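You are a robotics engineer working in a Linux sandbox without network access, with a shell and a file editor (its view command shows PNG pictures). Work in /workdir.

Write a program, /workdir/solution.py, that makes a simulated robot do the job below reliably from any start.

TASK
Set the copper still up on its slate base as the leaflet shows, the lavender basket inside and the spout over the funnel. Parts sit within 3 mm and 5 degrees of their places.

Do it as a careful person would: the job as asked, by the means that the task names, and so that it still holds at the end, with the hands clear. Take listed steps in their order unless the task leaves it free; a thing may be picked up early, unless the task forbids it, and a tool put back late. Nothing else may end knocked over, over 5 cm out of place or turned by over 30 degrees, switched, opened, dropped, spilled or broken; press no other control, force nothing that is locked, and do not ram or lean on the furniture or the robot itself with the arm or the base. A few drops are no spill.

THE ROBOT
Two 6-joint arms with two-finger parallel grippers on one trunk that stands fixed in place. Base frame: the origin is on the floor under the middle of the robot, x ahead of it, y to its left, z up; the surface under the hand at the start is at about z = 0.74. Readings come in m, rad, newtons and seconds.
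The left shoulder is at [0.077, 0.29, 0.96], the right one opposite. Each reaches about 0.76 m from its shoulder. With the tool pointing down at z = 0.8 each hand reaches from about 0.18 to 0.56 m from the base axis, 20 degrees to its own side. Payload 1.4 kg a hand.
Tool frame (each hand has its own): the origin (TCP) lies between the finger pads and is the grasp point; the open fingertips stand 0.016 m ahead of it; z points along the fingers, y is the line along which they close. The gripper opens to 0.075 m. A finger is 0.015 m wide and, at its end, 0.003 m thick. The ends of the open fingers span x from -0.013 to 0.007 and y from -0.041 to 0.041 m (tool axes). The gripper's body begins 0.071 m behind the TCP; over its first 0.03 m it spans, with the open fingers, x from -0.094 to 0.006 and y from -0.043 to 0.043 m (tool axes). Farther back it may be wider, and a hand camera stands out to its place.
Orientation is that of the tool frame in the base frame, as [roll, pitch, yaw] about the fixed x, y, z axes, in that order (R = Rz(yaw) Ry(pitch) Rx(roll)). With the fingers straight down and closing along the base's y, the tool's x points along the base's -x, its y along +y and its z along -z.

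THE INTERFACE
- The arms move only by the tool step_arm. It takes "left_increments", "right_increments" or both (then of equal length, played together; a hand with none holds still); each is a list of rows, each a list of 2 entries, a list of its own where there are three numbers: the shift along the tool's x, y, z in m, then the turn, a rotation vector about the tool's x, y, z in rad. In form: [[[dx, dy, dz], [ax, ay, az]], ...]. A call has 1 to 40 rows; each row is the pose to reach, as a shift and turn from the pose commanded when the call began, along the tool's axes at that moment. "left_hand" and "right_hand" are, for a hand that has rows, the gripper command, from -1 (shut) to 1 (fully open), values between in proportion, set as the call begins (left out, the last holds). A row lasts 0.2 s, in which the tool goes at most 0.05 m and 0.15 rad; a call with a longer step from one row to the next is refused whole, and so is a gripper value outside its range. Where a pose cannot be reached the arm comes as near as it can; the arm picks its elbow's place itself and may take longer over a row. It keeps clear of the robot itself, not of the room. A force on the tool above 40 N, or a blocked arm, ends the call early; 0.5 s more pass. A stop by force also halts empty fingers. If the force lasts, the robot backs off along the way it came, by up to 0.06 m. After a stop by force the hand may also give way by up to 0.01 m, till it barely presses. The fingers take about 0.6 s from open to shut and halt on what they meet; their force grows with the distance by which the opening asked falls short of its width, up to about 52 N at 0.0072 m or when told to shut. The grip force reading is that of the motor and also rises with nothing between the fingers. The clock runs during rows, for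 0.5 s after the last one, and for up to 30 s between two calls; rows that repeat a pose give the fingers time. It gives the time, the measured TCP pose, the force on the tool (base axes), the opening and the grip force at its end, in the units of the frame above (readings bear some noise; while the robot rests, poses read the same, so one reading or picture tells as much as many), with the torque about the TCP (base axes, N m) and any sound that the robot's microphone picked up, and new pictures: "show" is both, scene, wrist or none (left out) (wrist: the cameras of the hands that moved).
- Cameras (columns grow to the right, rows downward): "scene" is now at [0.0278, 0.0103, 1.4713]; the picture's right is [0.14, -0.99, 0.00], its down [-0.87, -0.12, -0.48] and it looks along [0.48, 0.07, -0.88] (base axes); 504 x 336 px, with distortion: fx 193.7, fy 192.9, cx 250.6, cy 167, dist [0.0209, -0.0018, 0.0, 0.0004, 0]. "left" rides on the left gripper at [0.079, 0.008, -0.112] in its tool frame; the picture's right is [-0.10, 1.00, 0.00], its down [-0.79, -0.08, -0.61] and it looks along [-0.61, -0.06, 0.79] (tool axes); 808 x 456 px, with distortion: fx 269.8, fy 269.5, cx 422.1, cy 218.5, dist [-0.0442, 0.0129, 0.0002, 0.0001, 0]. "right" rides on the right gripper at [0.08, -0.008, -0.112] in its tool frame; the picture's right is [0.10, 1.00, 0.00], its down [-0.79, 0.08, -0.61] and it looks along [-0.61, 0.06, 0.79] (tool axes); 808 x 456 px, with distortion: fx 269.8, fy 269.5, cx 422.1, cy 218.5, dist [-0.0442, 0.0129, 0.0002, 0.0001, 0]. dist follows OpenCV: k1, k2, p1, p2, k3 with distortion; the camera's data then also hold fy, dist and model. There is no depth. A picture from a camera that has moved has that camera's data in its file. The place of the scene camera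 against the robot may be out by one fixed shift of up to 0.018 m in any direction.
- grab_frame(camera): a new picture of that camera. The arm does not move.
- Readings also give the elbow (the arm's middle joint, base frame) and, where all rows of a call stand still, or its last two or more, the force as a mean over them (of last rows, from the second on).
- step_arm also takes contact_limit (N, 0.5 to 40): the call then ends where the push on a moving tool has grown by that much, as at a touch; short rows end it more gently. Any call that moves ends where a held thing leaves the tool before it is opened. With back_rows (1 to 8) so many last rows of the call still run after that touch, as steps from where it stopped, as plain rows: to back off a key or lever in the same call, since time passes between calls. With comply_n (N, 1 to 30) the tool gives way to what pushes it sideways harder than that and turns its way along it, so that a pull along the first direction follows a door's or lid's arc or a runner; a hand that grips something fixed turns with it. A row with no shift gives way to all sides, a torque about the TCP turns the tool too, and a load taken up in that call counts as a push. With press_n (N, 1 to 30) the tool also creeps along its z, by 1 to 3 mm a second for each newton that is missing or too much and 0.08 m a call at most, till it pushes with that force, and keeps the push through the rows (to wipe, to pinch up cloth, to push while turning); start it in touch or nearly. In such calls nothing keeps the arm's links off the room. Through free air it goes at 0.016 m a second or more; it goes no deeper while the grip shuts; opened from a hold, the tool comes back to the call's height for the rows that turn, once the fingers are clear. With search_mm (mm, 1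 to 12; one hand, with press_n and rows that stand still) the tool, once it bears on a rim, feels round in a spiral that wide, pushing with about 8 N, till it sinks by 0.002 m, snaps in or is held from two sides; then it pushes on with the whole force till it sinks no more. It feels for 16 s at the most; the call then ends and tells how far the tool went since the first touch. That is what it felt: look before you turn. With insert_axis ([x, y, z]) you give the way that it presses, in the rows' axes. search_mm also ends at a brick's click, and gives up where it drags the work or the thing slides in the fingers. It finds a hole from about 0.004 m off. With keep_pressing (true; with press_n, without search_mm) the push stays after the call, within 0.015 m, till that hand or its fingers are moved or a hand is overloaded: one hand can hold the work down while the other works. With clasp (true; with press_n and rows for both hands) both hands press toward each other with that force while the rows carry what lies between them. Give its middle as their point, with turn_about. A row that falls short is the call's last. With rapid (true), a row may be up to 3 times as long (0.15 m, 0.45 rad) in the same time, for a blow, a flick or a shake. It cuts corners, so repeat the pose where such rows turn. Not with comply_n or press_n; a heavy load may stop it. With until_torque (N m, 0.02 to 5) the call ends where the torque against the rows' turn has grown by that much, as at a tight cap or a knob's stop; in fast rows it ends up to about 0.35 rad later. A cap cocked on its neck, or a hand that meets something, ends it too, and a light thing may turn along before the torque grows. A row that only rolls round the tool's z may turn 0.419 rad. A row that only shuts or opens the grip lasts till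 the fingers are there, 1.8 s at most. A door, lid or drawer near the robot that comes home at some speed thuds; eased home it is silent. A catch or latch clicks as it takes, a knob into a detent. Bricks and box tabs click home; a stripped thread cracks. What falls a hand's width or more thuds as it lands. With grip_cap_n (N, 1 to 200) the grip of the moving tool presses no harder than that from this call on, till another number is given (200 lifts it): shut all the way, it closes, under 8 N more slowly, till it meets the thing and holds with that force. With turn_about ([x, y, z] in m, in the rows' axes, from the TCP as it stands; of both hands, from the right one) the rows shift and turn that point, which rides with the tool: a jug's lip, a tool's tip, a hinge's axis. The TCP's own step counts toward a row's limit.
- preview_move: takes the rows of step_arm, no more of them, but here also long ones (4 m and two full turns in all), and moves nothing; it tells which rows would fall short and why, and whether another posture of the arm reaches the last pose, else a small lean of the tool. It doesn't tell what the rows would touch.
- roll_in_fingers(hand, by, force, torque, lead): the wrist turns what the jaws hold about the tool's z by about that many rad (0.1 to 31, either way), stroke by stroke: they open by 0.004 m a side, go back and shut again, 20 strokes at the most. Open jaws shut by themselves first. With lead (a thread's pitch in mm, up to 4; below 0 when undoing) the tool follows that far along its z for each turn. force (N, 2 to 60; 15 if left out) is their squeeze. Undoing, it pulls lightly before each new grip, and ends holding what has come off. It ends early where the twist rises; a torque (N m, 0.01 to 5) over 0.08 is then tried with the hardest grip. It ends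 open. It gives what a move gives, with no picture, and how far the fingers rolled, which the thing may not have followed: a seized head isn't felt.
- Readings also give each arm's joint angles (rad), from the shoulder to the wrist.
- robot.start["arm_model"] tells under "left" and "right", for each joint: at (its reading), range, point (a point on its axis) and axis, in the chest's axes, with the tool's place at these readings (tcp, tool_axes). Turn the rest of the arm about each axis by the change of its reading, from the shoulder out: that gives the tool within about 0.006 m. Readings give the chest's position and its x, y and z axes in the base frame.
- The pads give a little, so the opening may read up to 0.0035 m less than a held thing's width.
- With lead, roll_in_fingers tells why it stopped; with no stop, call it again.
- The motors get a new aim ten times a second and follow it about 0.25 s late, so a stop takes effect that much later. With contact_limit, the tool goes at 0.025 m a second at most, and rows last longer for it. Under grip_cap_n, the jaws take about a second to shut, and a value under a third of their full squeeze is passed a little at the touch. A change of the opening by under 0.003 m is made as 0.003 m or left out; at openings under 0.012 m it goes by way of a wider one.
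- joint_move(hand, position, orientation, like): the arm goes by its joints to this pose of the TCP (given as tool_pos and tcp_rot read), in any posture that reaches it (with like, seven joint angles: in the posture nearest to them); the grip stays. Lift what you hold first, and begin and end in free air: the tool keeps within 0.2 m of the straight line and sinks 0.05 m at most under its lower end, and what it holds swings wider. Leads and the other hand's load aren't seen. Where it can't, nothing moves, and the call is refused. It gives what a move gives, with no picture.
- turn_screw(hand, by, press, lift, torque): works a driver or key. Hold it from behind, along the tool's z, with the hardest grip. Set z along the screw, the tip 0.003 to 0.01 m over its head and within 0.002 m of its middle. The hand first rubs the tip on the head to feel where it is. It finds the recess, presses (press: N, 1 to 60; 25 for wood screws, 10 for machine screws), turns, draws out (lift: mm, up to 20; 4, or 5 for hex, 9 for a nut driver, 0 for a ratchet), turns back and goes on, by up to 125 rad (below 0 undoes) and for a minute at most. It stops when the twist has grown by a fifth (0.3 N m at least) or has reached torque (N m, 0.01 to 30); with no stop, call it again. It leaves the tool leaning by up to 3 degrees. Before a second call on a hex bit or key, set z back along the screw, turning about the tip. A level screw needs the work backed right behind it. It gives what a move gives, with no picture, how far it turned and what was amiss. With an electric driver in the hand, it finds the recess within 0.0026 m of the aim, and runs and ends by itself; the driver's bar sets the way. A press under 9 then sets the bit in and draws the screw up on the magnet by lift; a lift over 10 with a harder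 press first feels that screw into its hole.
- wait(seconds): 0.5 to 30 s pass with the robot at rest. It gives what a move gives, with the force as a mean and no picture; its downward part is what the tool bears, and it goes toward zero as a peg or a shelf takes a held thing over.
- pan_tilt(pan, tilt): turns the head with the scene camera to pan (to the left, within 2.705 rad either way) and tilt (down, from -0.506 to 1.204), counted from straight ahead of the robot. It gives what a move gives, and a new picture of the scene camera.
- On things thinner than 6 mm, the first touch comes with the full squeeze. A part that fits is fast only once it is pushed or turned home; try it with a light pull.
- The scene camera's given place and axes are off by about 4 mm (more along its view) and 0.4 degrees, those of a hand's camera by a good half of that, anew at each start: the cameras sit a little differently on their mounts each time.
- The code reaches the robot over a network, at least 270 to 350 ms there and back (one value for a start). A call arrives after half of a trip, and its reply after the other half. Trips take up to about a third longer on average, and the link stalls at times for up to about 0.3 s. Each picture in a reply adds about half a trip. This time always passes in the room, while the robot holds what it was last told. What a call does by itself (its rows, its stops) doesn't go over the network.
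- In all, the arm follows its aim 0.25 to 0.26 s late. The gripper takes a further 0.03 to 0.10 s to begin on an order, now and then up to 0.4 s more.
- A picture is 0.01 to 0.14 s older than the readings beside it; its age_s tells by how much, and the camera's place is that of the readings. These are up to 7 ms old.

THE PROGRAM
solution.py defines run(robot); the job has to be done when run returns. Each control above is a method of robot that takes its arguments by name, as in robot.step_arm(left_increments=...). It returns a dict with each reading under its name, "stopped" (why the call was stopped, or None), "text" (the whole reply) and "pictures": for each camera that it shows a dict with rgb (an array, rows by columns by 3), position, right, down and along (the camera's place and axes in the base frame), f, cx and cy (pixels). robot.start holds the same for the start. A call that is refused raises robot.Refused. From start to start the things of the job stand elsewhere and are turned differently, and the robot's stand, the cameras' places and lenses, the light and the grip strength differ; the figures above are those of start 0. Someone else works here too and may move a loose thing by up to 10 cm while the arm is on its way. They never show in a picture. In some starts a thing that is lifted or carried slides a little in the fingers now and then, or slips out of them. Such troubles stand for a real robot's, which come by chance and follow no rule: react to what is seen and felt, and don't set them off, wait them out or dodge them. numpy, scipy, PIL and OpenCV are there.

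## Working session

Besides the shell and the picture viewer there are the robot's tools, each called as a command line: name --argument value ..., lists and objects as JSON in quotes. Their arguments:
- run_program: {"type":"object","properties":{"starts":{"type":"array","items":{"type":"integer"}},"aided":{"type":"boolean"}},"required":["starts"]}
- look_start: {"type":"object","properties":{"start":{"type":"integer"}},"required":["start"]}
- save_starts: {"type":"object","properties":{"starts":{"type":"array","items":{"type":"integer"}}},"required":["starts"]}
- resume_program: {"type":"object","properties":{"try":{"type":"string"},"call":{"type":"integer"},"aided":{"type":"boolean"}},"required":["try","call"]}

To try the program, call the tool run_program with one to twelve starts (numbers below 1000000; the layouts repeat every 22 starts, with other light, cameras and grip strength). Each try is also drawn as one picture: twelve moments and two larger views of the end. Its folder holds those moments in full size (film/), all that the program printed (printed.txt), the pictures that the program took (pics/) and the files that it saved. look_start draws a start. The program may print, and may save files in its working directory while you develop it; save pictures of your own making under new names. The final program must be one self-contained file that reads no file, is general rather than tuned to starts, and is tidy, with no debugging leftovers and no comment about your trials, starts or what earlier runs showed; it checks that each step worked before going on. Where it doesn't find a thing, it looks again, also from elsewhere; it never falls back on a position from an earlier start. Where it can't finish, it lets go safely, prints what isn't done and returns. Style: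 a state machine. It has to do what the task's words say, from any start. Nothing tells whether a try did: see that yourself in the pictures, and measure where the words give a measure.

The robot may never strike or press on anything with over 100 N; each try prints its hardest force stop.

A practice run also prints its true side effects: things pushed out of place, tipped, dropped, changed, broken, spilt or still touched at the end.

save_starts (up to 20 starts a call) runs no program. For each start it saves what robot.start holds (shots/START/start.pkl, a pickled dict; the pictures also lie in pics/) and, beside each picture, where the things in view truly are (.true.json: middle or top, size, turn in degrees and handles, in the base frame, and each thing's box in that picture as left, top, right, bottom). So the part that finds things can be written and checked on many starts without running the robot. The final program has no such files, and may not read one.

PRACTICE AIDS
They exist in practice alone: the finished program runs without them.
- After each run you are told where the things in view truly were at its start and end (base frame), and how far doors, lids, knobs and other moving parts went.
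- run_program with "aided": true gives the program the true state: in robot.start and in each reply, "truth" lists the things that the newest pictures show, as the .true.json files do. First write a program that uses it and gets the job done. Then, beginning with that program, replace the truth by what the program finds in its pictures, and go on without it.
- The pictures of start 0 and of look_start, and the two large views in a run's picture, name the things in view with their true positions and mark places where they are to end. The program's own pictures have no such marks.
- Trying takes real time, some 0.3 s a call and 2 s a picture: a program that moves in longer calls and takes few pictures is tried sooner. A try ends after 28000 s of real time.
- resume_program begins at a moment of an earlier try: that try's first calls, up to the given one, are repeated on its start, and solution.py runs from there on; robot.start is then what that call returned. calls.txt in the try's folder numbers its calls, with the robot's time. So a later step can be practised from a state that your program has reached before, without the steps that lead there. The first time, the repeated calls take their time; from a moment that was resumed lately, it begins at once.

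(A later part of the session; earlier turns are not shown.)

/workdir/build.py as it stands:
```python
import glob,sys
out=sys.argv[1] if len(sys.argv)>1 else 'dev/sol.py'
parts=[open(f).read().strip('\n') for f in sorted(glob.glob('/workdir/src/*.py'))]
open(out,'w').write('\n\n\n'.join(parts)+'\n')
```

```bash
cd /workdir && cat src/60_room.py src/70_motion.py
```

```text
# ---------------------------------------------------------------- room for the arms

def finger_spheres():
    """Rows of x, y, z and radius that fill the finger on the +y side of a shut hand."""
    levels, fronts, thicknesses, backs = np.transpose([(z, b[0], c[1], d) for z, _, b, c, d in FINGER_SECTIONS])
    rows, z = [], levels[-1] - 1.4
    while z > -55:
        front, radius, back = (np.interp(z, levels, row) for row in (fronts, thicknesses / 2, backs))
        count = int((front - back) / max(1.9 * radius, 4)) + 1
        rows += [(x, radius, z, radius) for x in np.linspace(back + radius, front - radius, count)]
        z -= max(1.5 * radius, 4)
    return np.array(rows) * MM


FINGER_SPHERES = finger_spheres()
HAND_SPHERES = MM * np.array(
    [(x, y, z, 18) for x in (-82, -55, -28, -2) for y in (-32, -11, 11, 32) for z in (-75, -92)]
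    + [(-44, 0, z, 38) for z in (-115, -145, -175, -200)] + [(83, 0, -120, 30), (52, 0, -120, 20), (22, 0, -115, 20)])
LINK_SPHERES = {3: MM * np.array([(0, 0, z, 46) for z in (0, 37, 74)] + [(-30, 0, 60, 44), (-60, 0, 74, 45)]),
                2: MM * np.array([(0, 0, 0, 58)] + [(-60, 0, z, 52) for z in (10, 60, 110, 160, 205)]),
                1: MM * np.array([(0, 0, 200, 58)])}
GUARDED_FINGER = MM * np.array([(3, 1, 11, 10), (-6, -3, -10, 21), (-21, -7, -30, 30), (0, 10, -37, 15), (0, 19, -57, 14),
                                (-43, -4, -58, 36), (-84, 13, -61, 19)])
GUARDED_HAND = MM * np.array([(-14, 19, -77, 29), (-75, 24, -82, 25), (87, 0, -119, 22), (-45, 0, -172, 37)])
FAR = 60 * MM
PARK = {"left": pose(pointing_down(35 * DEG, 12 * DEG), (0.245, 0.45, 1.02)),
        "right": pose(pointing_down(0, 12 * DEG), (0.27, -0.32, 1.03))}


def finger_points(gaps, spheres=FINGER_SPHERES):
    """In the tool frame, for each gap: the centres of both fingers' spheres; and their radii."""
    one = spheres[:, :3] + np.multiply.outer(np.asarray(gaps) / 2, Y)[..., None, :]
    return np.concatenate([one, one * (1, -1, 1)], -2), np.tile(spheres[:, 3], 2)


def trunk_distance(points):
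    """From points to the robot's deck, mast and shoulders."""
    x, y, z = np.moveaxis(points, -1, 0)
    deck = np.hypot(np.maximum(x - DECK_FRONT, 0), np.maximum(z - DECK_TOP, 0))
    shoulder = np.hypot(np.hypot(x - 0.06, np.abs(y) - 0.3), np.maximum(z - 0.978, 0)) - 0.055
    return np.minimum(np.minimum(deck, shoulder), np.hypot(x, y) - 0.05)


def guard_clearances(calibration, q, gaps):
    """For true joint angles: how far the robot, which goes by its readings, is from refusing to come nearer to itself."""
    tools = forward(calibration.hand, q - calibration.values[:6])
    spheres = finger_points(gaps, GUARDED_FINGER), finger_points(0.0, GUARDED_HAND)
    return np.min([(trunk_distance(apply(tools, centres)) - radii).min(1) for centres, radii in spheres], 0)


def body(calibration, tools, q, gaps, load=None, rough=False):
    """An arm as spheres at each of many tool poses: centres, radii, and how many are of the fingers and the load."""
    fingers, radii = finger_points(gaps, FINGER_SPHERES[::4] + (0, 0, 0, 1.5 * MM) if rough else FINGER_SPHERES)
    if load is not None:
        fingers = np.concatenate([fingers, np.broadcast_to(load[:, :3], (len(tools), len(load), 3))], 1)
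        radii = np.r_[radii, load[:, 3]]
    frames = link_frames(calibration.hand, q)
    centres = [apply(tools, fingers), apply(tools, HAND_SPHERES[:, :3])]
    centres += [apply(calibration.seat() @ frames[k], spheres[:, :3]) for k, spheres in LINK_SPHERES.items()]
    others = [spheres[:, 3] for spheres in (HAND_SPHERES, *LINK_SPHERES.values())]
    return np.concatenate(centres, 1), np.concatenate([radii, *others]), len(radii)


def other(hand):
    return HANDS[1 - HANDS.index(hand)]


class Room:
    """What an arm has to keep clear of: table, wall, its stand, clutter, the known things and the other arm."""

    def __init__(self, world):
        self.world = world
        self.near_edge, self.right_edge = 0.15, -0.25
        self.clutter = self.heights = None
        self.bodies = {}
        self.floor, self.ghosts = TABLE_Z, []

    def set_clutter(self, heights):
        self.heights = heights
        cells = np.argwhere(heights[::2, ::2, None] > np.arange(0, 0.3, 2 * Volume.CELL)) * 2 * Volume.CELL
        self.clutter = Field(cells + (*TABLE_AREA[0], TABLE_Z), 2 * Volume.CELL, FAR) if len(cells) else None

    def open_places(self, clutter):
        """Points all over the part of the table top whose clutter is no higher than some height."""
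        cells = np.argwhere(ndimage.maximum_filter(self.heights, 8)[::8, ::8] <= clutter) * 8 * Volume.CELL + TABLE_AREA[0]
        cells = cells[(cells > (self.near_edge, self.right_edge)).all(1)]
        return np.column_stack([cells, np.full(len(cells), TABLE_Z)])

    def set_arm(self, hand, tool, gap, load=None):
        calibration = self.world.arms[hand]
        centres, radii, _ = body(calibration, tool[None], calibration.solve(tool[None])[0], [gap], load)
        self.bodies[hand] = np.float32(centres[0]), np.float32(radii)

    @contextlib.contextmanager
    def arms_parked(self, hands=HANDS):
        actual = dict(self.bodies)
        for hand in hands:
            self.set_arm(hand, PARK[hand], 0.0)
        try:
            yield
        finally:
            self.bodies = actual

    @contextlib.contextmanager
    def wary_of(self, names, ghosts):
        """Keeps the arms above things that may be anywhere, and off meshes at poses where these may still be."""
        heights = [np.ptp(MESHES[name].corners @ rot_x(roll)[2]) for name in names for roll in likely_rolls(name)]
        self.floor, self.ghosts = TABLE_Z + max(heights), ghosts
        try:
            yield
        finally:
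            self.floor, self.ghosts = TABLE_Z, []

    def distances(self, points, radii, skip=(), beside=None):
        """From spheres to all but the table and the things to skip; beside names an arm that is in the way."""
        points, radii = np.float32(points), np.broadcast_to(np.float32(radii), points.shape[:-1])
        wall = points[..., 1] - min(-0.48, self.right_edge - 0.18)
        distance = np.minimum(np.minimum(wall, trunk_distance(points)), FAR + radii)
        if self.clutter is not None:
            distance = np.minimum(distance, self.clutter(points) - 3 * MM)
        standing = [(thing.mesh, thing.pose) for thing in self.world.things.values()
                    if thing.pose is not None and thing.holder is None and thing.name not in skip]
        for mesh, M in standing + self.ghosts:
            corners = apply(M, mesh.corners)
            near = within_box(points, distance, corners.min(0), corners.max(0))
            distance[near] = np.minimum(distance[near], mesh.distance(apply(inverse(M), points[near])))
        if beside in self.bodies:
            centres, sizes = self.bodies[beside]
            near = within_box(points, distance, (centres - sizes[:, None]).min(0), (centres + sizes[:, None]).max(0))
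            for group in (sizes < 6 * MM, (sizes >= 6 * MM) & (sizes < 25 * MM), sizes >= 25 * MM):
                found, k = cKDTree(centres[group]).query(points[near])
                distance[near] = np.minimum(distance[near], found - sizes[group][k])
        return distance - radii

    def clearances(self, hand, tools, gaps, skip=(), load=None, rough=False):
        """For each tool pose: fingers to the table, fingers and load to all else, the rest of the arm to all."""
        calibration, gaps = self.world.arms[hand], np.broadcast_to(gaps, len(tools))
        q = calibration.solve(tools)[0]
        centres, radii, count = body(calibration, tools, q, gaps, load, rough)
        height, distance = centres[..., 2] - radii - self.floor, self.distances(centres, radii, skip, other(hand))
        rest = np.minimum(np.minimum(height, distance)[:, count:].min(1), guard_clearances(calibration, q, gaps) + MM)
        return np.column_stack([height[:, :count].min(1), distance[:, :count].min(1), rest])

    def path(self, hand, start, goal, gap, load=None, skip=()):
        """Tool poses from start to goal with the clearance at each, or None. A load is carried low."""
        best = None
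        for lanes, bearing in ((0, 0), (4, np.pi / 2), (4, 0))[load is not None:]:
            tools, ends = self.lattice(hand, start, goal, lanes, bearing)
            shape, tools = tools.shape[:3], tools.reshape(-1, 4, 4)
            margin, clearance = self.world.arms[hand].solve(tools)[1], np.full(len(tools), -1.0)
            reached = margin > min(0.04, *margin[ends] - 0.01)
            clearance[reached] = self.clearances(hand, tools[reached], gap, skip, load, rough=True).min(1)
            wanted = 40 * MM if load is None else 28 * MM
            toll = 1 + 30 * np.maximum(1 - clearance / wanted, 0) ** 3 + 20 * np.maximum(0.2 - margin, 0)
            if load is not None:
                toll += 12 * (tools[:, 2, 3] - tools[:, 2, 3].min())
            least = min(8 * MM, clearance[ends[0]] - 1.5 * MM, max(clearance[ends[1]] - 1.5 * MM, -6 * MM))
            route = cheapest_route(tools, np.where(reached & (clearance > least), toll, np.inf), shape, *ends)
            if route is not None:
                best = smoothed(tools[route]), clearance[route]
                if lanes or clearance[route].min() > min(20 * MM, *clearance[ends] - 3 * MM):
                    break
        return best

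    def lattice(self, hand, start, goal, lanes, bearing):
        """Tool poses by progress, lane and height between two poses, and the indices of these two.

        The lanes are set off at a bearing to the way.
        """
        calibration, (a, b) = self.world.arms[hand], (start[:3, 3], goal[:3, 3])
        q0, q1 = calibration.solve(np.array([start, goal]))[0]
        count = int(max(np.linalg.norm((b - a)[:2]) / 0.016, np.abs(q1 - q0).max() / 0.12)) + 3
        progress = np.linspace(0, 1, count)[:, None]
        R = (calibration.seat() @ forward(hand, q0 + progress * (q1 - q0)))[:, :3, :3]
        low, high = sorted((a[2], b[2]))
        heights = np.r_[low - 0.036, low - 0.018, np.linspace(low, high, int((high - low) / 0.018) + 2),
                        np.arange(high + 0.016, max(high + 0.1, 1.13), 0.018)]
        aside = np.arange(-lanes, lanes + 1)[:, None] * 0.028 * rot_z(heading(b - a) + bearing)[:, 0]
        places = ((a + progress * (b - a))[:, None] + aside)[:, :, None] * (1, 1, 0) + heights[:, None] * Z
        ends = [(k, lanes, np.abs(heights - z).argmin()) for k, z in ((0, a[2]), (count - 1, b[2]))]
        return pose(R[:, None, None], places), np.ravel_multi_index(np.transpose(ends), places.shape[:3])


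def within_box(points, reach, low, high):
    outside = np.maximum(np.abs(points - np.float32(high + low) / 2) - np.float32(high - low) / 2, 0)
    return np.square(outside) @ np.ones(3, np.float32) < np.square(np.maximum(reach, 1e-3))


def cheapest_route(tools, toll, shape, first, last):
    """The indices of the cheapest way through a lattice of poses, or None."""
    cells = np.argwhere(np.isfinite(toll).reshape(shape))
    sources, targets = [], []
    for step in itertools.product((0, 1), (-1, 0, 1), (-1, 0, 1)):
        inside = ((cells + step >= 0) & (cells + step < shape)).all(1) & any(step)
        sources.append(np.ravel_multi_index(cells[inside].T, shape))
        targets.append(np.ravel_multi_index((cells[inside] + step).T, shape))
    i, j = np.concatenate(sources), np.concatenate(targets)
    length = np.linalg.norm(tools[i, :3] * (0.05, 0.05, 0.05, 1) - tools[j, :3] * (0.05, 0.05, 0.05, 1), axis=(1, 2))
    cost = (length + 1e-6) * (toll[i] + toll[j])
    graph = sparse.csr_matrix((cost[np.isfinite(cost)], (i[np.isfinite(cost)], j[np.isfinite(cost)])), (len(toll),) * 2)
    before, route = sparse.csgraph.dijkstra(graph, indices=first, return_predecessors=True)[1], [last]
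    while route[-1] != first:
        route.append(before[route[-1]])
        if route[-1] < 0:
            return None
    return route[::-1]


def smoothed(tools):
    tools = tools.copy()
    tools[1:-1, :3, 3] = (tools[:-2, :3, 3] + 3 * tools[1:-1, :3, 3] + tools[2:, :3, 3]) / 5
    return tools
# ---------------------------------------------------------------- moving an arm

class Trouble(Exception):
    """A step did not go as planned."""


class Arm:
    """Drives one arm by true tool poses, and makes up for the lag of its soft joints."""

    LONGEST_STEP, LOADED_STEP, WIDEST_TURN, MOST_ROWS = 0.04, 0.024, 0.12, 40
    FRICTION = np.array([1.7, 5.6, 3.2, 2.6, 2.2, 3.0]) * 1e-3  # rad by which each joint trails its motion
    GIVE = np.array([12.5, 12.5, 12.5, 55, 50, 50]) * 1e-3  # rad per N m
    REVERSAL, MOST_BIAS = 0.006, np.repeat([8 * MM, 0.03], 3)

    def __init__(self, robot, room, hand):
        self.robot, self.room, self.world, self.hand = robot, room, room.world, hand
        self.calibration = self.world.arms[hand]
        self.command = tool_pose(robot.start, hand)
        self.drag, self.bias = np.zeros((2, 6))
        self.read(robot.start)

    def read(self, reply):
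        self.q = solve_joints(self.hand, tool_pose(reply, self.hand))[0]
        self.gap = reply[self.hand + "_finger_gap"]
        self.picture = reply["pictures"].get(self.hand)
        self.refresh()

    def refresh(self):
        thing = self.held()
        self.calibration.payload = () if thing is None else ((6, MASS[thing.name], apply(thing.pose, thing.mesh.mass_centre)),)
        self.tool = self.calibration.frames(self.q, self.calibration.play)[-1]
        self.world.tools[self.hand] = self.tool
        self.room.set_arm(self.hand, self.tool, self.gap, self.load())

    def held(self):
        return next((thing for thing in self.world.things.values() if thing.holder == self.hand), None)

    def load(self):
        thing = self.held()
        if thing is None:
            return None
        return np.column_stack([apply(thing.pose, thing.mesh.spheres[:, :3]), thing.mesh.spheres[:, 3]])

    def view(self):
        return View(self.calibration, self.picture, self.q, self.gap)

    def send(self, poses, picture=False, gap=None):
        """Plays commanded poses, one to a row."""
        options = {} if gap is None else {self.hand + "_hand": float(np.clip(2 * gap / FULL_GAP - 1, -1, 1))}
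        for first in range(0, len(poses), self.MOST_ROWS):
            part = poses[first:first + self.MOST_ROWS]
            rows = [[M[:3, 3].tolist(), turn_vector(M[:3, :3]).tolist()] for M in inverse(self.command) @ part]
            if picture and first + len(part) == len(poses):
                options["show"] = "wrist"
            try:
                reply = self.robot.step_arm(**{self.hand + "_increments": rows}, **options)
            except self.robot.Refused as refusal:
                raise Trouble(f"a move was refused: {refusal}") from None
            self.read(reply)
            halt = reply["stopped"] or next((reply[key] for key in reply if "out of reach" in key), None)
            self.command = tool_pose(reply, self.hand) if halt else part[-1]
            if halt:
                self.drag, self.bias = np.zeros((2, 6))
                raise Trouble(f"the {self.hand} arm was halted: {halt}")

    def play(self, joints, steps, rest, **options):
        """Goes through commanded joint angles, at most a step's length in each row, and rests there."""
        joints = np.vstack([solve_joints(self.hand, self.command)[0], np.clip(joints, JOINT_LOW + 0.01, JOINT_HIGH - 0.01)])
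        fine = np.arange(4 * len(joints) - 3) / 4
        joints, steps = interpolate(fine, np.arange(len(joints)), joints), np.repeat(steps * np.ones(len(joints) - 1), 4)
        poses = forward(self.hand, joints)
        moves = inverse(poses[:-1]) @ poses[1:]
        rows = np.maximum(np.linalg.norm(moves[:, :3, 3], axis=1) / steps,
                          np.linalg.norm(turn_vector(moves[:, :3, :3]), axis=1) / self.WIDEST_TURN)
        clock = np.r_[0, np.cumsum(rows + 1e-9)]
        ticks = np.r_[np.linspace(0, clock[-1], int(clock[-1]) + 2)[1:], [clock[-1]] * rest]
        self.send(forward(self.hand, interpolate(ticks, clock, joints)), **options)

    def follow(self, tools, steps, rest=1, free=True, **options):
        """Goes through true tool poses. The commands lead by the expected lag; a free move improves its estimate."""
        last, commands = self.q, []
        for q in map(self.calibration.joints_for, tools):
            self.drag += (np.sign(q - last) - self.drag) * (1 - np.exp(-np.abs(q - last) / self.REVERSAL))
            self.bias *= np.exp(-np.abs(q - last).max() / 0.3)
            sag = self.GIVE * weight_torques(link_frames(self.hand, q), self.calibration.payload)
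            commands.append(nudged(forward(self.hand, q + self.FRICTION * self.drag - sag), self.bias))
            last = q
        self.play(solve_joints(self.hand, np.array(commands))[0], steps, rest, **options)
        if free:
            miss = offset(forward(self.hand, self.q), forward(self.hand, last))
            self.bias = np.clip(self.bias + 0.6 * miss, -self.MOST_BIAS, self.MOST_BIAS)

    def line(self, goal, step=10 * MM, start=None, **options):
        """Goes straight to a tool pose; by way of a start, if one is given."""
        first = self.tool if start is None else start
        way = offset(first, goal)
        shares = np.linspace(0, 1, int(np.linalg.norm(way[:3]) / 0.01) + 2)[start is None:]
        self.follow([nudged(first, share * way) for share in shares], step, **options)

    def miss(self, goal, points):
        """How far points of the tool frame are from where they would be at a pose."""
        return apply(self.tool, points) - apply(goal, points)

    def error(self, goal, points=np.zeros(3)):
        """One length for the miss of some points, whose height counts half, and for the turn."""
        swing = np.linalg.norm(offset(self.tool, goal)[3:])
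        return max(np.linalg.norm(self.miss(goal, points) * (1, 1, 0.5), axis=-1).max(), 0.05 * swing)

    def home_in(self, goal, tolerance, points, tries):
        """Corrects till some points of the tool frame are near enough to their places."""
        for _ in range(tries):
            if self.error(goal, points) > tolerance:
                self.line(goal)

    def travel(self, goal, gap=None, skip=(), picture=False):
        """Goes to a tool pose on a path that is clear of all known things."""
        path = self.room.path(self.hand, self.tool, goal, max(self.gap, gap or 0), self.load(), skip)
        if path is None:
            raise Trouble(f"the {self.hand} arm finds no free way")
        tools, clearance = path
        longest = self.LONGEST_STEP if self.held() is None else self.LOADED_STEP
        steps = np.clip(0.9 * ndimage.minimum_filter1d(clearance, 3), 12 * MM, longest)
        self.follow(tools[1:], steps[1:], rest=2, gap=gap, picture=picture)

    def swing(self, goal, picture=False):
        """Goes by the joints to a pose of the readings, high above the table."""
        self.play([solve_joints(self.hand, goal)[0]], self.LONGEST_STEP, 2, picture=picture)

    def stay(self, **options):
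        self.send(self.command[None], **options)

    def grip(self, gap):
        self.stay(gap=gap)

    def relax(self):
        """Takes the command back to where the arm is, so that it presses on nothing."""
        self.play([self.q], self.LONGEST_STEP, 0)
        self.drag, self.bias = np.zeros((2, 6))

    def parked(self):
        return self.error(PARK[self.hand]) < 0.02

    def park(self):
        if not self.parked():
            self.travel(PARK[self.hand])


def interpolate(at, places, rows):
    return np.column_stack([np.interp(at, places, column) for column in np.transpose(rows)])
```

```bash
cd /workdir && cat src/65_plan.py
```

```text
# ---------------------------------------------------------------- grasps and moves

SPINS = np.arange(0, 360, 15) * DEG
FINGERTIP = np.array([-1.5, 0, 14.8]) * MM
TIP_CORNERS = np.array([(-8, 0, 16), (7, 0, 16)]) * MM
FULL_GAP = 75 * MM
STANDOFF = 38 * MM
GRASP = np.dtype([("tool", float, (4, 4)), ("point", float, 3), ("width", float), ("gap", float), ("cost", float),
                  ("kind", int)])
Move = collections.namedtuple("Move", "cost hand grasp goal onto")


def back(distance):
    return shift(z=-distance)


def band(frames, width, depths, tilts, cost=0.0, square=0, rooms=(9, 5)):
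    """Grasps across a width (mm), closing along the y of each frame; the tips pass its origin by a depth.

    They lean from its z by the tilts (degrees); those that lean by `square` are the surest.
    """
    rows = []
    for depth, tilt, room in itertools.product(depths, tilts, rooms):
        row = np.zeros(len(frames), GRASP)
        row["tool"] = frames @ pose(rot_y(np.pi - tilt * DEG)) @ shift(*depth * MM * Z - FINGERTIP)
        row["point"], row["width"], row["gap"] = frames[:, :3, 3], width * MM, min((width + 2 * room) * MM, FULL_GAP)
        row["cost"] = cost + ((abs(tilt) - square) / 30) ** 2 + (max(depths) - depth) / 2
        rows.append(row)
    return rows


def around(z, width, depths, cost=0.0, most=100, shoulder=0, **options):
    """Grasps across a part's axis at a height, raised till the fingertips shut above a shoulder."""
    rows = band(shift(z=z * MM) @ pose(rot_z(SPINS)), width, depths, range(-most, most + 1, 10), cost, **options)
    for row in rows:
        row["tool"][:, 2, 3] += max(shoulder * MM - apply(row["tool"][0], TIP_CORNERS)[:, 2].min(), 0)
    return rows


def hoop(radius, z):
    """Grasps of a stand's upper hoop: across its wall, or across its height should the stand lie on its side."""
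    spots = pose(rot_z(SPINS)) @ shift(radius * MM, 0, z * MM)
    ways = [spots @ pose(rot_z(side * np.pi / 2)) for side in (1, -1)]
    return [row for M in ways for row in band(M, 4.1, (10,), range(-40, 41, 10))] + [
        row for M, side in zip(ways, (1, -1)) for row in band(M @ pose(rot_x(side * np.pi / 2)), 13, (8,), (-20, 0, 20), 15)]


def along_pipe():
    slope, rows = np.arctan2(19.1, 133), []
    for x, half in itertools.product((42, 62, 88, 114), (0, SPINS[1] / 2)):
        frames = pose(rot_y(np.pi / 2 + slope), (x * MM, 0, (25 - (x - 7) * np.tan(slope)) * MM)) @ pose(rot_z(SPINS + half))
        rows += band(frames, 12, (9, 6.5, 4), (-115, -90, -65, 65, 90, 115), ((x - 62) / 40) ** 2, 90, (9, 5, 3))
    for x, z in ((0, 2.5), (140, -22.5)):
        rows += band(shift(x * MM, 0, z * MM) @ pose(rot_z(SPINS)), 20.6, (6,), range(-140, 141, 20), 14, 90)
    return rows


def along_thermometer():
    return [row for z, width, cost in ((45, 11.8, 0), (54, 11.8, 2), (20, 18.4, 4), (7, 7.2, 12))
            for row in around(z, width, (5, 3.5), cost, 140, square=60, rooms=(9, 5, 3))]


def around_pot():
    """Grasps of the neck; those cost more at which the hand's camera can't tell where the spout points."""
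    rows = around(79, 23, (10, 6))
    for row in rows:
        eyes = (row["tool"] @ MOUNT["left"])[:, :3, 3]
        behind, beside = unit(eyes[:, :2])[:, 0] < -0.4, np.abs(unit(eyes - (0.06, 0, 0.02))[:, 1]) > 0.8
        row["cost"] += 6 * (behind | beside)
    return rows


def from_below(z, width):
    """Grasps of a part's foot, for when it has toppled."""
    return around(z, width, (4,), 15, 180, square=150, rooms=(9,))


BANDS = {"burner": lambda: around(17, 49.8, (4.5, 3)), "wide stand": lambda: hoop(48.15, 53.5),
         "boiler": lambda: around(70, 57.6, (6, 3), shoulder=63.5),
         "basket": lambda: around(50.5, 13.8, (7, 5)) + from_below(15, 47.8),
         "dome": lambda: around(73.5, 23, (7.5, 5), shoulder=66.8) + from_below(7, 68),
         "flask": lambda: around(23, 44, (8, 6)) + around(49, 23, (5,), 1) + from_below(12, 44),
         "funnel": lambda: around(29.5, 40.4, (7, 5)) + from_below(8, 12.2), "tall stand": lambda: hoop(38.15, 83.5),
         "pot": lambda: around_pot() + from_below(1, 68), "pipe": along_pipe, "thermometer": along_thermometer}


def tightness(clearance, usual, least):
    return np.where(clearance > least, np.square(usual / np.maximum(clearance, least)), np.inf)


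@functools.cache
def grasps(name):
    """A table of grasps with a column for each spin. Those of one kind differ only in depth and opening."""
    table = np.array(BANDS[name]())
    tools, distance = table["tool"].reshape(-1, 4, 4), MESHES[name].distance

    def finger_room(gaps, shifts):
        fingers, radii = finger_points(gaps.ravel())
        return np.min([(distance(apply(tools @ shift(x * MM, 0, z * MM), fingers)) - radii).min(1) for x, z in shifts], 0)

    cost = tightness(finger_room(table["gap"], ((0, 0), (0, -8), (0, -16))), 3.5 * MM, 1.2 * MM)
    cost += tightness((distance(apply(tools, HAND_SPHERES[:, :3])) - HAND_SPHERES[:, 3]).min(1), 6 * MM, 2 * MM)
    if "stand" not in name:  # the fingers should not meet a wider piece of the part as they shut
        cost += 10 * (finger_room(table["width"] + 4 * MM, ((-2, 1), (2, 1))) < 1.2 * MM)
    table["cost"] += cost.reshape(table.shape)
    places = np.column_stack([tools[:, :3, :3].reshape(-1, 9), table["point"].reshape(-1, 3)]).round(3) + 0.0
    table["kind"] = np.unique(places, axis=0, return_inverse=True)[1].reshape(table.shape)
    return table[np.isfinite(table["cost"]).any(1)]


def alike_spins(name):
    """Which spins of a grasp are the same by the part's symmetry."""
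    period = 1 if name in ROUND else len(SPINS) // 4 if "stand" in name else len(SPINS)
    return np.subtract.outer(np.arange(len(SPINS)), np.arange(len(SPINS))) % period == 0


def above_table(tools, gaps):
    fingers, radii = finger_points(gaps, FINGER_SPHERES[::4])
    return (((apply(tools, fingers)[..., 2] - radii).min(-1) > TABLE_Z)
            & ((apply(tools, HAND_SPHERES[:, :3])[..., 2] - HAND_SPHERES[:, 3]).min(-1) > TABLE_Z))


class Planner:
    """Chooses hand and grasp. Where one grasp can't serve both ends, the part goes by the table or the other hand."""

    STOPOVER_COST = 8.0
    BRUSH = 2 * MM  # by which a finger may, for want of a better grasp, give way to what stands beside a part

    def __init__(self, world, room):
        self.world, self.room = world, room
        self.random = np.random.default_rng(0)
        self.mishaps = {hand: [] for hand in HANDS}

    def strain(self, hand, tools):
        """The cost of reaching tool poses, with the ways to them and up from them, and of earlier mishaps there."""
        stops = (tools, tools @ back(STANDOFF), shift(z=50 * MM) @ tools)
        margin = np.min([self.world.arms[hand].solve(M)[1] for M in stops], 0)
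        cost = np.where(margin > 0.05, np.square(np.maximum(0.3 - margin, 0) / 0.12), np.inf)
        for M in self.mishaps[hand]:
            cost += 8 * np.exp(-np.square((tools - M)[..., :3, :] / (0.7, 0.7, 0.7, 0.04)).sum((-1, -2)))
        return cost

    def rate(self, hand, name, M, table, brush=0.0):
        """For each grasp of a table, the cost of holding the part so at the pose M."""
        tools = M @ table["tool"]
        cost = np.where(np.isfinite(table["cost"]) & above_table(tools, table["gap"]), self.strain(hand, tools), np.inf)
        cost += 6 * behind_deck((tools @ back(STANDOFF) @ MOUNT[hand])[..., :3, 3], tools[..., :3, 3])
        least = np.full(cost.shape + (3,), np.inf)
        for rise, retreat, gaps in ((0, 0, "gap"), (0, 15 * MM, "gap"), (0, STANDOFF, "gap"), (0, 0, "width"),
                                    (25 * MM, 0, "gap"), (50 * MM, 0, "gap")):
            left = np.isfinite(cost) & (least[..., 1] > -brush) & (least[..., 2] > 0)
            if left.any():
                stops = shift(z=rise) @ tools[left] @ back(retreat)
                least[left] = np.minimum(least[left], self.room.clearances(hand, stops, table[gaps][left], [name]))
        brushing = np.where(least[..., 1] > -brush, 24 - 8 * np.minimum(least[..., 1] / MM, 1), np.inf)
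        return (cost + tightness(least[..., 0] + 2 * MM, 4 * MM, 2.5 * MM) + tightness(least[..., 2], 12 * MM, 2 * MM)
                + np.minimum(tightness(least[..., 1], 4 * MM, 0.5 * MM), brushing))

    def direct(self, hand, name, seat, pick, put):
        table, solve = grasps(name), self.world.arms[hand].solve
        q0, q1 = (solve(M @ table["tool"])[0] for M in (self.world.things[name].pose, seat))
        cost = (table["cost"] + pick)[:, :, None] + put[:, None] + np.where(alike_spins(name), 0, np.inf)
        cost += 0.3 * np.abs(q0[:, :, None] - q1[:, None])[..., 3:].sum(-1)
        kind, i, j = np.unravel_index(cost.argmin(), cost.shape)
        return Move(cost[kind, i, j], hand, table[kind, i], seat @ pose(rot_z(SPINS[j] - SPINS[i])), "seat")

    @contextlib.contextmanager
    def built_up_to(self, step):
        """Imagines the parts before a step of the leaflet in their seats."""
        things = self.world.things
        loose = {name: things[name].pose for name in list(SEATS)[:list(SEATS).index(step)]}
        for name in loose:
            things[name].pose = things["base"].pose @ SEATS[name].pose
        try:
            yield
        finally:
            for name, M in loose.items():
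                things[name].pose = M

    def time_to_fetch(self, name):
        """The step before which a part has to be brought out, as the still would be in the way later; or None."""
        def cost(step):
            """The mean of the three best grasps at a step; a missing one counts as poorer than the best."""
            with self.built_up_to(step), self.room.arms_parked():
                costs = np.min([table["cost"] + self.rate(hand, name, M, table, self.BRUSH) for hand in HANDS], 0).ravel()
            best = np.r_[costs[cheapest(costs, 3, table["kind"].ravel())], [np.inf] * 3][:3]
            return np.minimum(best, min(best[0], 100) + 15).mean()

        table, M = grasps(name), self.world.things[name].pose
        steps, at_its_turn = list(SEATS)[:list(SEATS).index(name)], cost(name)
        if at_its_turn < self.STOPOVER_COST or not steps:
            return None
        costs = np.array([cost(step) for step in steps])
        return steps[np.flatnonzero(costs <= costs.min() + 1)[-1]] if costs.min() < at_its_turn - self.STOPOVER_COST else None

    def choose(self, name, seat, ways, giver=None):
        """The best next move of a part onto its seat, the table or into the air; or None."""
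        hands = [hand for hand in HANDS if hand != giver]
        table, M = grasps(name), self.world.things[name].pose
        with self.room.arms_parked(hands):
            picks = {hand: self.rate(hand, name, M, table, self.BRUSH) for hand in hands}
        with self.built_up_to(name), self.room.arms_parked():
            puts = {hand: self.rate(hand, name, seat, table) for hand in HANDS}
        moves = [self.direct(hand, name, seat, picks[hand], puts[hand]) for hand in hands if "seat" in ways]
        if all(move.cost > 2 * self.STOPOVER_COST for move in moves):
            firsts = {hand: (table["cost"] + picks[hand]).ravel() for hand in hands}
            seconds = {hand: (table["cost"] + np.where(alike_spins(name), puts[hand][:, None], np.inf).min(-1)).ravel()
                       for hand in HANDS}
            rights = above_table(lying(MESHES[name], np.eye(3)) @ table["tool"], table["gap"]) | (name == "pipe")
            onward = np.where(rights, table["cost"] + 3 * self.STOPOVER_COST, np.inf).ravel()
            for onto, poses, costs in self.stopovers(name):
                if onto in ways and len(poses):
                    toppled = onto == "table" and poses[0, 2, 2] < 0.9 and name not in ("funnel", "thermometer")
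                    rest = {hand: np.minimum(cost, onward) if toppled else cost for hand, cost in seconds.items()}
                    with self.room.arms_parked():
                        moves += self.by_way_of(name, onto, poses, costs, firsts, rest)
        return min((move for move in moves if np.isfinite(move.cost)), key=lambda move: move.cost, default=None)

    def stopovers(self, name):
        """Sets of poses, each alike but for place and yaw, in which a part can wait for a new grasp; with costs."""
        tilt = angle_between(self.world.in_room(self.world.things[name])[:3, 2], Z)
        rests = [("table", roll, TABLE_Z) for rank, roll in enumerate(resting_rolls(name))
                 if rank <= (name in ("pipe", "funnel")) or abs(roll) < tilt + 10 * DEG]
        if name == "pipe":
            rests += [("table", 72 * DEG, TABLE_Z), ("table", -72 * DEG, TABLE_Z)]
            rests += itertools.product(["air"], np.array([0, 30, -30, 60, -60]) * DEG, (0.85, 0.94))
        elif tilt > 130 * DEG:
            rests += itertools.product(["air"], np.array([30, 60, 90, 120]) * DEG, (0.85, 0.94))
        return (self.free_spots(name, onto, rot_x(roll), height) for onto, roll, height in rests)

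    def free_spots(self, name, onto, R, height):
        """Poses of a part, turned by R and any yaw and with its lowest point at a height, that are clear of all else."""
        mesh, random = MESHES[name], self.random
        x, y, yaw = random.uniform((0.2, -0.4, 0), (0.58, 0.5, 2 * np.pi), (3000 if onto == "table" else 600, 3)).T
        poses = pose(rot_z(yaw), np.column_stack([x, y, 0 * x])) @ lying(mesh, R, height)
        points = apply(poses, mesh.spheres[::3, :3])
        free = self.room.distances(points, 0, [name]).min(1)
        if onto == "table":
            free = np.minimum(free, (points[..., :2] - (self.room.near_edge, self.room.right_edge)).min((1, 2)))
        cost = tightness(free, 35 * MM, 15 * MM)
        chosen = cheapest(cost + random.uniform(0, 6, len(cost)), 400)
        return onto, poses[chosen], cost[chosen]

    def by_way_of(self, name, onto, poses, costs, firsts, seconds):
        """Moves to the best of some stopover poses, each with the cost of the whole way to the seat."""
        table, moves = grasps(name).ravel(), []
        level = above_table(poses[0] @ table["tool"], table["gap"])
        for giver, taker in itertools.product(firsts, seconds):
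            a, b = (cheapest(np.where(level, cost, np.inf), 70, table["kind"]) for cost in (firsts[giver], seconds[taker]))
            if not len(a) or not len(b) or (onto == "air" and giver == taker):
                continue
            first = costs[:, None] + firsts[giver][a] + self.strain(giver, poses[:, None] @ table["tool"][a])
            second = seconds[taker][b] + self.strain(taker, poses[:, None] @ table["tool"][b])
            crowding = hands_crowding(table[a], table[b]) if onto == "air" else np.zeros((len(a), len(b)))
            second = (np.float32(second)[:, None] + np.float32(crowding)).min(-1)
            k, i = np.unravel_index(cheapest((first + second).ravel(), 120), first.shape)
            if not len(k):
                continue
            first = costs[k] + firsts[giver][a[i]] + self.rate(giver, name, poses[k], table[a[i]])
            for n in cheapest(first + second[k, i], 5, k):
                M, grasp, parked = poses[k[n]], table[a[i[n]]], dict(self.room.bodies)
                if onto == "air":
                    self.room.set_arm(giver, M @ grasp["tool"], grasp["gap"])
                with self.built_up_to(name):
                    rest = (seconds[taker][b] + self.rate(taker, name, M, table[b])).min()
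                self.room.bodies = parked
                moves.append(Move(first[n] + rest + self.STOPOVER_COST, giver, grasp, M, onto))
        return moves

    def outlets(self, name, goal, onto):
        """Sets of poses for a held part, from its goal to the last resort: just over the table, turned as it is."""
        if goal is not None:
            yield onto, goal[None], 0.0
        if onto == "seat":
            yield onto, goal @ pose(rot_z(SPINS[alike_spins(name)[0]])), 3.0
        for way, poses, costs in self.stopovers(name):
            if way == "table":
                yield way, poses @ pose(rot_z(self.random.choice(SPINS, len(poses)) * (name in ROUND))), costs
        for rise in np.arange(0, 40, 8) * MM:
            yield self.free_spots(name, "table", self.world.in_room(self.world.things[name])[:3, :3], TABLE_Z + rise)

    def outlet(self, hand, name, grasp, goal, onto):
        """The best move of a held part with the grasp as it now is, or None."""
        for way, poses, costs in self.outlets(name, goal, onto):
            costs = costs + self.rate(hand, name, poses, np.repeat(grasp[None], len(poses)))
            if np.isfinite(costs).any():
                return Move(costs.min(), hand, grasp, poses[costs.argmin()], way)
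        return None

    def lookout(self, hand, places, weights, gap, load, earlier, across):
        """The worth of a hand's best free view of some weighted places, and the tool's pose for it.

        It is away from earlier views, and looks across a direction unless that is zero.
        """
        yaw, pitch, roll, distance = self.random.uniform((-2.2, -0.2, -1.9, 0.08), (2.2, 1.1, 1.9, 0.3), (1500, 4)).T
        targets = places[self.random.choice(len(places), len(yaw), p=weights / weights.sum())]
        tools = pose(pointing_down(yaw, pitch, roll), targets) @ pose(p=-distance[:, None] * Z)
        tools = np.concatenate([PARK[hand][None], tools[self.world.arms[hand].solve(tools)[1] > 0.15]])
        cameras = tools @ MOUNT[hand]
        worth = sharpness(cameras, places) * weights * (1.1 - np.square(unit(places - cameras[:, None, :3, 3]) @ across)) ** 2
        worth /= 1 + tightness(self.room.clearances(hand, tools, gap, load=load, rough=True).min(1), 20 * MM, 30 * MM)[:, None]
        for view in earlier:
            worth *= 1 - np.exp(-np.square((cameras[:, :3, 3] - view.eye) / 0.12).sum(1, keepdims=True))
        best = np.r_[0, np.argsort(-worth.sum(1))[:20]]
        worth = [worth[k] @ in_sight(cameras[k, :3, 3], places, self.world.obstacles()) for k in best]
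        return max(worth), tools[best[np.argmax(worth)]]


def sharpness(cameras, places):
    """From 0 to 1: how well hand cameras at poses show each of some places."""
    x, y, z = np.moveaxis(apply(inverse(cameras), places), -1, 0)
    framed = (np.abs(x) < 1.3 * z) & (np.abs(y) < 0.72 * z) & ((y < -0.12 * z) | (np.abs(x) > 0.7 * z))
    return framed * np.minimum(0.2 ** 2 / (x * x + y * y + z * z), 1)


def cheapest(costs, count, kinds=None):
    """The indices of the lowest finite costs, only one of each kind."""
    order = np.argsort(costs, kind="stable")
    if kinds is not None:
        order = order[np.sort(np.unique(kinds[order], return_index=True)[1])]
    return order[np.isfinite(costs[order])][:count]


def hands_crowding(firsts, seconds):
    """The cost of two hands holding one part at once, for each pair of grasps."""
    def spheres(table):
        fingers, radii = finger_points(table["gap"], FINGER_SPHERES[::6])
        solid = np.vstack([HAND_SPHERES[:32:2], HAND_SPHERES[32:], (*-HAND, 50 * MM)])
        return np.concatenate([apply(table["tool"], fingers), apply(table["tool"], solid[:, :3])], 1), np.r_[radii, solid[:, 3]]

    (a, radii), (b, _) = spheres(firsts), spheres(seconds)
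    gaps = [(cdist(b.reshape(-1, 3), one) - radii).min(1).reshape(b.shape[:2]) - radii for one in a]
    return tightness(np.min(gaps, -1), 25 * MM, 10 * MM)


# ---------------------------------------------------------------- the leaflet

def on_base(ring, height, yaw=0):
    return pose(rot_z(yaw * DEG), (ring * MM, 0, height * MM))


Seat = collections.namedtuple("Seat", "pose support depth cover")
SEATS = {  # in the leaflet's order: the pose on the base, what carries the part, how deep it enters, and what goes over it
    "burner": Seat(on_base(WIDE_RING, 18), "base", 8 * MM, "wide stand"),
    "wide stand": Seat(on_base(WIDE_RING, 18, 45), "base", 8 * MM, "boiler"),
    "boiler": Seat(on_base(WIDE_RING, 70), "wide stand", 8 * MM, "basket"),
    "basket": Seat(on_base(WIDE_RING, 113.3), "boiler", 34 * MM, "dome"),
    "dome": Seat(on_base(WIDE_RING, 132), "boiler", 16 * MM, "pipe"),
    "flask": Seat(on_base(SMALL_RING, 18), "base", 8 * MM, "funnel"),
    "funnel": Seat(on_base(SMALL_RING, 59.6), "flask", 13.5 * MM, "pot"),
    "tall stand": Seat(on_base(MIDDLE_RING, 18, 45), "base", 8 * MM, "pot"),
    "pot": Seat(on_base(MIDDLE_RING, 100), "tall stand", 8 * MM, "pipe"),
    "pipe": Seat(on_base(WIDE_RING, 215), "dome", 13 * MM, "thermometer"),
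    "thermometer": Seat(on_base(WIDE_RING, 241), "pipe", 14 * MM, None)}
```

```bash
cd /workdir && python build.py && (time ./st runs/030_start100[0-3]) 2>&1 | tail -12; cat dev/harness.py
```

```text
030_start1000 True 4+20s 
030_start1001 True 5+20s 
030_start1002 True 5+19s 
030_start1003 True 5+24s 

real	0m59.049s
user	1m48.553s
sys	0m1.813s


# ======== dev hooks (not in the final program)
import os, pickle, time, json, sys, traceback
np.set_printoptions(precision=1, suppress=True, linewidth=200)
_NAMES = {'slate still base':'base','spirit burner':'burner','wide iron stand':'wide stand','copper boiler':'boiler','lavender basket':'basket','onion dome':'dome','small glass flask':'flask','enamel funnel':'funnel','tall iron stand':'tall stand','cooling pot':'pot','swan neck pipe':'pipe','thermometer':'thermometer','drilled oak block':'block'}
_CFG = json.load(open('/workdir/tmp/cfg.json'))
class _Done(Exception): pass
class _Robot:
    def __init__(s, r): s.r, s.start, s.Refused, s.n, s.truth, s.last = r, r.start, r.Refused, 0, {}, r.start
    def __getattr__(s, k):
        def call(**kw):
            s.n += 1; rep = getattr(s.r, k)(**kw); s.last = rep
            extra = [l for l in rep.get('text', '').split('\n') if l.split(':')[0] not in s.start and l.strip() and 'mean' not in l and 'allow a turn' not in l]
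            if _CFG.get('full'): log('FULL', {k: v for k, v in rep.items() if k not in ('pictures', 'truth')}, kw)
            if extra: log('   TEXT', ' / '.join(extra)[:600])
            if s.n > _CFG.get('until', 9999): raise _Done
            for t in rep.get('truth', []):
                if t['name'] in _NAMES: s.truth[_NAMES[t['name']]] = dict(t, call=s.n)
            return rep
        return call
_S = ['']; _log = None; _R = None; _calls = []; _obs = [0]
def log(*a):
    print(*a, file=_log); _log.flush()
_send = Arm.send
def _send2(self, poses, picture=False, gap=None):
    q0, c0 = self.q.copy(), solve_joints(self.hand, self.command)[0]
    try: _send(self, poses, picture, gap)
    finally:
        r = _R.last; h = self.hand; t = self.held()
        _calls.append(dict(n=_R.n, h=h, q0=q0, c0=c0, cmd=solve_joints(h, poses)[0], q=self.q.copy(), held=t and t.name, com=apply(t.pose, t.mesh.mass_centre) if t else (0, 0, 0), free=getattr(self, 'free', None), state=_S[0], gap=self.gap, force=r[h + '_force'], by=[f.name for f in traceback.extract_stack()[-5:-1]]))
        log('   #%d %s rows %d lag(mrad) %s F %s gap %.1f' % (_R.n, h[0], len(poses), ((solve_joints(h, self.command)[0] - self.q) * 1e3).round().astype(int), np.round(r[h + '_force']).astype(int), self.gap * 1e3))
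_rng = [None]; _tested = set()
def _send3(self, poses, picture=False, gap=None):
    t = self.held()
    if _rng[0] is None: _rng[0] = np.random.default_rng(int(abs(_R.start['left_tool_pos'][0] * 1e6 + _R.start['right_tool_pos'][1] * 1e7)) + _CFG.get('seed', 0))
    if _CFG.get('pdrop') and t is not None and _S[0] == 'carry' and t.name not in _tested and len(poses) > 5:
        _tested.add(t.name)
        if _rng[0].random() < _CFG['pdrop'] * _CFG.get('weights', {}).get(t.name, 1):
            k = int(_rng[0].integers(1, len(poses) - 3)); _send2(self, poses[:k]); M = self.world.in_room(t)
            log('!! TEST DROP %s at %s, %.0f mm up' % (t.name, np.round(M[:2, 3] * 1e3), (apply(M, t.mesh.corners)[:, 2].min() - TABLE_Z) * 1e3))
            _send2(self, poses[k:k + 1], gap=self.gap + .006); _send2(self, poses[k + 1:k + 2]); _send2(self, poses[k + 1:k + 2], gap=0.0)
            raise Trouble('test: the held thing left the tool')
    _send2(self, poses, picture, gap)
Arm.send = _send3
_follow = Arm.follow
def _follow2(self, *a, **k):
    self.free = k.get('free', True)
    try: _follow(self, *a, **k)
    finally: self.free = None
Arm.follow = _follow2
_line = Arm.line
def _line2(self, goal, *a, **k):
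    _line(self, goal, *a, **k); t = self.held()
    log('      miss', self.miss(goal, FINGERTIP if t is None else t.pose[:3, 3]) * 1e3, '%.1fdeg' % (np.linalg.norm(turn_vector(goal[:3, :3] @ self.tool[:3, :3].T)) / DEG))
Arm.line = _line2
_travel = Arm.travel
def _travel2(self, goal, *a, **k):
    _travel(self, goal, *a, **k); log('      miss [travel] %.1f' % (self.error(goal) * 1e3))
    if self.error(goal) > 3.5e-3: log('   FAR #%d %.1f' % (_R.n, self.error(goal) * 1e3))
Arm.travel = _travel2
_observe = Job.observe
def _bare(w):
    v, c, p, _ = w.snapshot(); n = len(w.first_covariance); return v, c[:n, :n], p, {}
def _observe2(self, arm, earlier=(), retake=True, slack=1.0):
    before, tools, pic, gap = _bare(self.world), dict(self.world.tools), arm.picture, arm.gap
    c0 = {n: self.things[n].centre() for n in self.world.known()}; t0 = time.time()
    n0 = _R.n; v = _observe(self, arm, earlier, retake, slack)
    if _R.n != n0: return v
    ok, jpg = cv2.imencode('.png', pic['rgb'])
    pickle.dump(dict(hand=arm.hand, q=arm.q, gap=gap, pic=dict(pic, rgb=jpg), before=before, after=_bare(self.world), play=v.play, tools=tools, truth={k: t for k, t in _R.truth.items() if t['call'] == _R.n}, name=self.name), open('obs%04d.pkl' % _R.n, 'wb'))
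    s = []
    for n in self.world.known():
        sh, c = self.world.support([v], n); d = np.linalg.norm(self.things[n].centre() - c0[n]) * 1e3
        if c >= 15 and (n == self.name or sh < .6 or d > 1): s.append('%s %.2f/%d d%.1f' % (n[:5], sh, c, d))
    log('   OBS #%d' % _R.n, '|'.join(s), 'play', v.play / DEG * 10, 'missing', list(self.missing), '' if retake else 'RETAKE%.0f' % slack, '%.1fs' % (time.time() - t0))
    return v
Job.observe = _observe2
def _state(job):
    d = {k: v for k, v in job.__dict__.items() if k not in ('world', 'things', 'room', 'planner', 'arms', 'move', 'last_view')}
    return dict(job=d, move=job.move and tuple(job.move), world=_bare(job.world), play={h: a.calibration.play for h, a in job.arms.items()}, cmd={h: a.command for h, a in job.arms.items()}, edges=(job.room.near_edge, job.room.right_edge), n=_R.n, giver=job.giver)
_set_clutter = Room.set_clutter
def _sc(self, H):
    np.save('clutter.npy', H); _set_clutter(self, H)
Room.set_clutter = _sc
_enter = Job.enter
def _enter2(self, state):
    nm = _S[0] = state.__name__
    if nm not in ('survey', 'take_stock'): pickle.dump(dict(_state(self), state=nm), open('state%04d_%s.pkl' % (_R.n, nm), 'wb'))
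    if nm == 'plan' and self.name == _CFG.get('stop'): return None
    m = self.move
    log('%s %s #%d t=%.0f real %.0f' % (nm.upper(), self.name, _R.n, _R.last['time_s'], time.time() - _T0), '' if nm != 'approach' else '%s %s cost %.1f lean %.0f/%.0f' % (m.hand, m.onto, m.cost, angle_between((self.part.pose @ m.grasp['tool'])[:3, 2], -Z) / DEG, angle_between((m.goal @ m.grasp['tool'])[:3, 2], -Z) / DEG))
    if nm == 'check' and self.part.pose is not None and m.onto == 'seat':
        off = inverse(self.place(self.name)) @ self.part.pose; c = self.part.mesh.centre * (self.name == 'pipe', 0, 1)
        log('   SITS', (apply(off, c) - c) * 1e3, 'tilt %.1f yaw %.1f' % (angle_between(off[:3, 2], Z) / DEG, heading(off[:3, 0]) / DEG))
    return _enter(self, state)
Job.enter = _enter2
_print = print
def print(*a, **k):
    if 'file' not in k and _log: _print('!!', *a, file=_log); a = ('#%d' % _R.n,) + tuple(str(x)[:150] for x in a)
    _print(*a, **k)
def run(robot):
    global _log, _R, _T0
    _log = open('log.txt', 'w'); _R = _Robot(robot); _T0 = time.time(); job = Job(_R); state = job.survey
    if _CFG.get('resume'):
        s = pickle.load(open(_CFG['resume'], 'rb')); job.__dict__.update(s['job']); job.move = s['move'] and Move(*s['move']); job.world.restore((*s['world'][:3], {}))
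        job.room.near_edge, job.room.right_edge = s['edges']; job.room.set_clutter(np.load(os.path.dirname(_CFG['resume']) + '/clutter.npy')); _R.n = s['n']
        for h, a in job.arms.items(): a.command = s['cmd'][h]; a.calibration.play = s['play'][h]; a.refresh()
        state = getattr(job, s['state']); job.last_view = type('V', (), dict(eye=np.zeros(3))); job.__dict__.pop('giver', 0)
        if s.get('giver'): v = job.world.steady = View.__new__(View); a = job.arms[s['giver']]; v.hand, v.tool, v.gap = a.hand, a.tool, a.gap
    try:
        while state is not None: state = job.enter(state)
        if 'truth' in _R.start:
            _R.pan_tilt(pan=0.0, tilt=1.0); T = _R.truth; b = T['base']; Mb = inverse(pose(rot_z(b['yaw'] * DEG), (*b['centre'][:2], .74))); s = []; bad = []
            for k in SEATS:
                if k not in T: continue
                c = MESHES[k].centre.copy(); c[2] = {'flask': .028, 'boiler': .038, 'dome': .041, 'basket': .029}.get(k, c[2]); per = 90 if 'stand' in k else 360
                yaw = 0 if k in ROUND else (T[k]['yaw'] - b['yaw'] + per / 2) % per - per / 2
                e = (apply(Mb, np.array(T[k]['centre'])) - SEATS[k].pose[:3, 3] - rot_z(yaw * DEG) @ c) * 1e3
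                s.append('%s(%.0f,%.0f,%.0f|%.0f,%d)' % (k[:4], *e, yaw, T[k]['tilt']))
                if np.linalg.norm(e) > 2.6 or abs(yaw) > 3 or T[k]['tilt'] > 3: bad.append(s[-1])
            log('TRUE', *s); _print('TRUE over 2.6mm/3deg:', *bad)
    except _Done: pass
    finally:
        pickle.dump(_calls, open('calls.pkl', 'wb')); pickle.dump(dict(_state(job), state='end'), open('end.pkl', 'wb')); log('END real %.0f' % (time.time() - _T0))
```

```bash
cd /workdir && (time ./st runs/028* runs/029*) 2>&1 | tail -22
```

```text
028_start122 True 5+23s 
028_start125 True 5+23s 
028_start128 True 4+21s 
028_start130 True 5+22s 
028_start131 True 5+24s 
028_start132 True 5+22s 
028_start136 True 6+21s 
028_start138 True 5+24s 
029_start111 True 5+19s 
029_start112 True 5+23s 
029_start113 True 5+22s 
029_start115 True 7+23s 
029_start117 True 6+23s 
029_start121 True 6+28s 
029_start126 True 5+26s 
029_start127 True 6+24s 

real	4m15.798s
user	8m3.474s
sys	0m7.583s
```

```bash
cd /workdir && (time ./fk 0:1:0.15:0.1 3:2:0.15:0.1 5:3:0.15:0.1 8:4:0.15:0.1 10:5:0.15:0.1 13:6:0.15:0.1 15:7:0.15:0.1 18:8:0.15:0.1 21:9:0.15:0.1 6:10:0.15:0.1) 2>&1 | cut -c1-300
```

```text
3:2:0.15:0.1 224 calls 39s !dropped at [0.23 0.36] roll 0 !dropped at [ 0.51 -0.03] roll 0 ther:l9 moved to [ 0.38 -0.24] !things are not as they were ther:rT14 !The still is set up.
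0:1:0.15:0.1 225 calls 39s !dropped at [0.5  0.16] roll 0 !dropped at [0.36 0.17] roll 0 ther:rT14 moved to [ 0.45 -0.24] !things are not as they were !The still is set up.
5:3:0.15:0.1 219 calls 31s moved to [0.41 0.21] !things are not as they were !dropped at [0.42 0.16] roll 136 burn:lA19 !dropped at [ 0.51 -0.01] roll 0 moved to [ 0.61 -0.42] !things are not as they were !The still is set up.
8:4:0.15:0.1 220 calls 39s !dropped at [0.36 0.17] roll 0 !dropped at [ 0.27 -0.01] roll 0 moved to [ 0.49 -0.38] !things are not as they were moved to [ 0.42 -0.36] !things are not as they were pipe:rA19 !The still is set up.
10:5:0.15:0.1 233 calls 38s ther:lT14 moved to [0.34 0.45] !things are not as they were moved to [0.36 0.41] !things are not as they were !dropped at [0.37 0.3 ] roll 0 !dropped at [ 0.49 -0.03] roll 0 pipe:rA13 !The still is set up.
13:6:0.15:0.1 224 calls 37s !dropped at [0.59 0.08] roll 0 pipe:rT12 !dropped at [ 0.49 -0.33] roll 91 pipe:rA12 ther:rT16 !The still is set up.
15:7:0.15:0.1 206 calls 34s moved to [0.55 0.06] !things are not as they were ther:lT19 moved to [ 0.5  -0.21] !things are not as they were !The still is set up.
18:8:0.15:0.1 215 calls 55s funn:rT14 (lift HIT -2) pipe:rT9 ther:r46 moved to [ 0.18 -0.19] !things are not as they were !no grasp is within reach x10 !thermometer
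21:9:0.15:0.1 232 calls 32s pipe:lT49 moved to [0.36 0.19] !things are not as they were moved to [0.33 0.22] !things are not as they were !dropped at [ 0.65 -0.08] roll 0 pipe:lA13 !dropped at [ 0.41 -0.07] roll 96 !The still is set up.
6:10:0.15:0.1 234 calls 29s !dropped at [ 0.33 -0.09] roll 0 !dropped at [ 0.57 -0.25] roll 0 moved to [ 0.35 -0.22] !things are not as they were pot:rT12 pipe:rT14 !The still is set up.

real	3m21.799s
user	6m1.124s
sys	0m11.048s
```

```bash
cd /workdir && cp -r src tmp/src_v24 && ./mk '{"pdrop":0.15,"seed":3}'
```

```text
{"pdrop":0.15,"seed":3}
```

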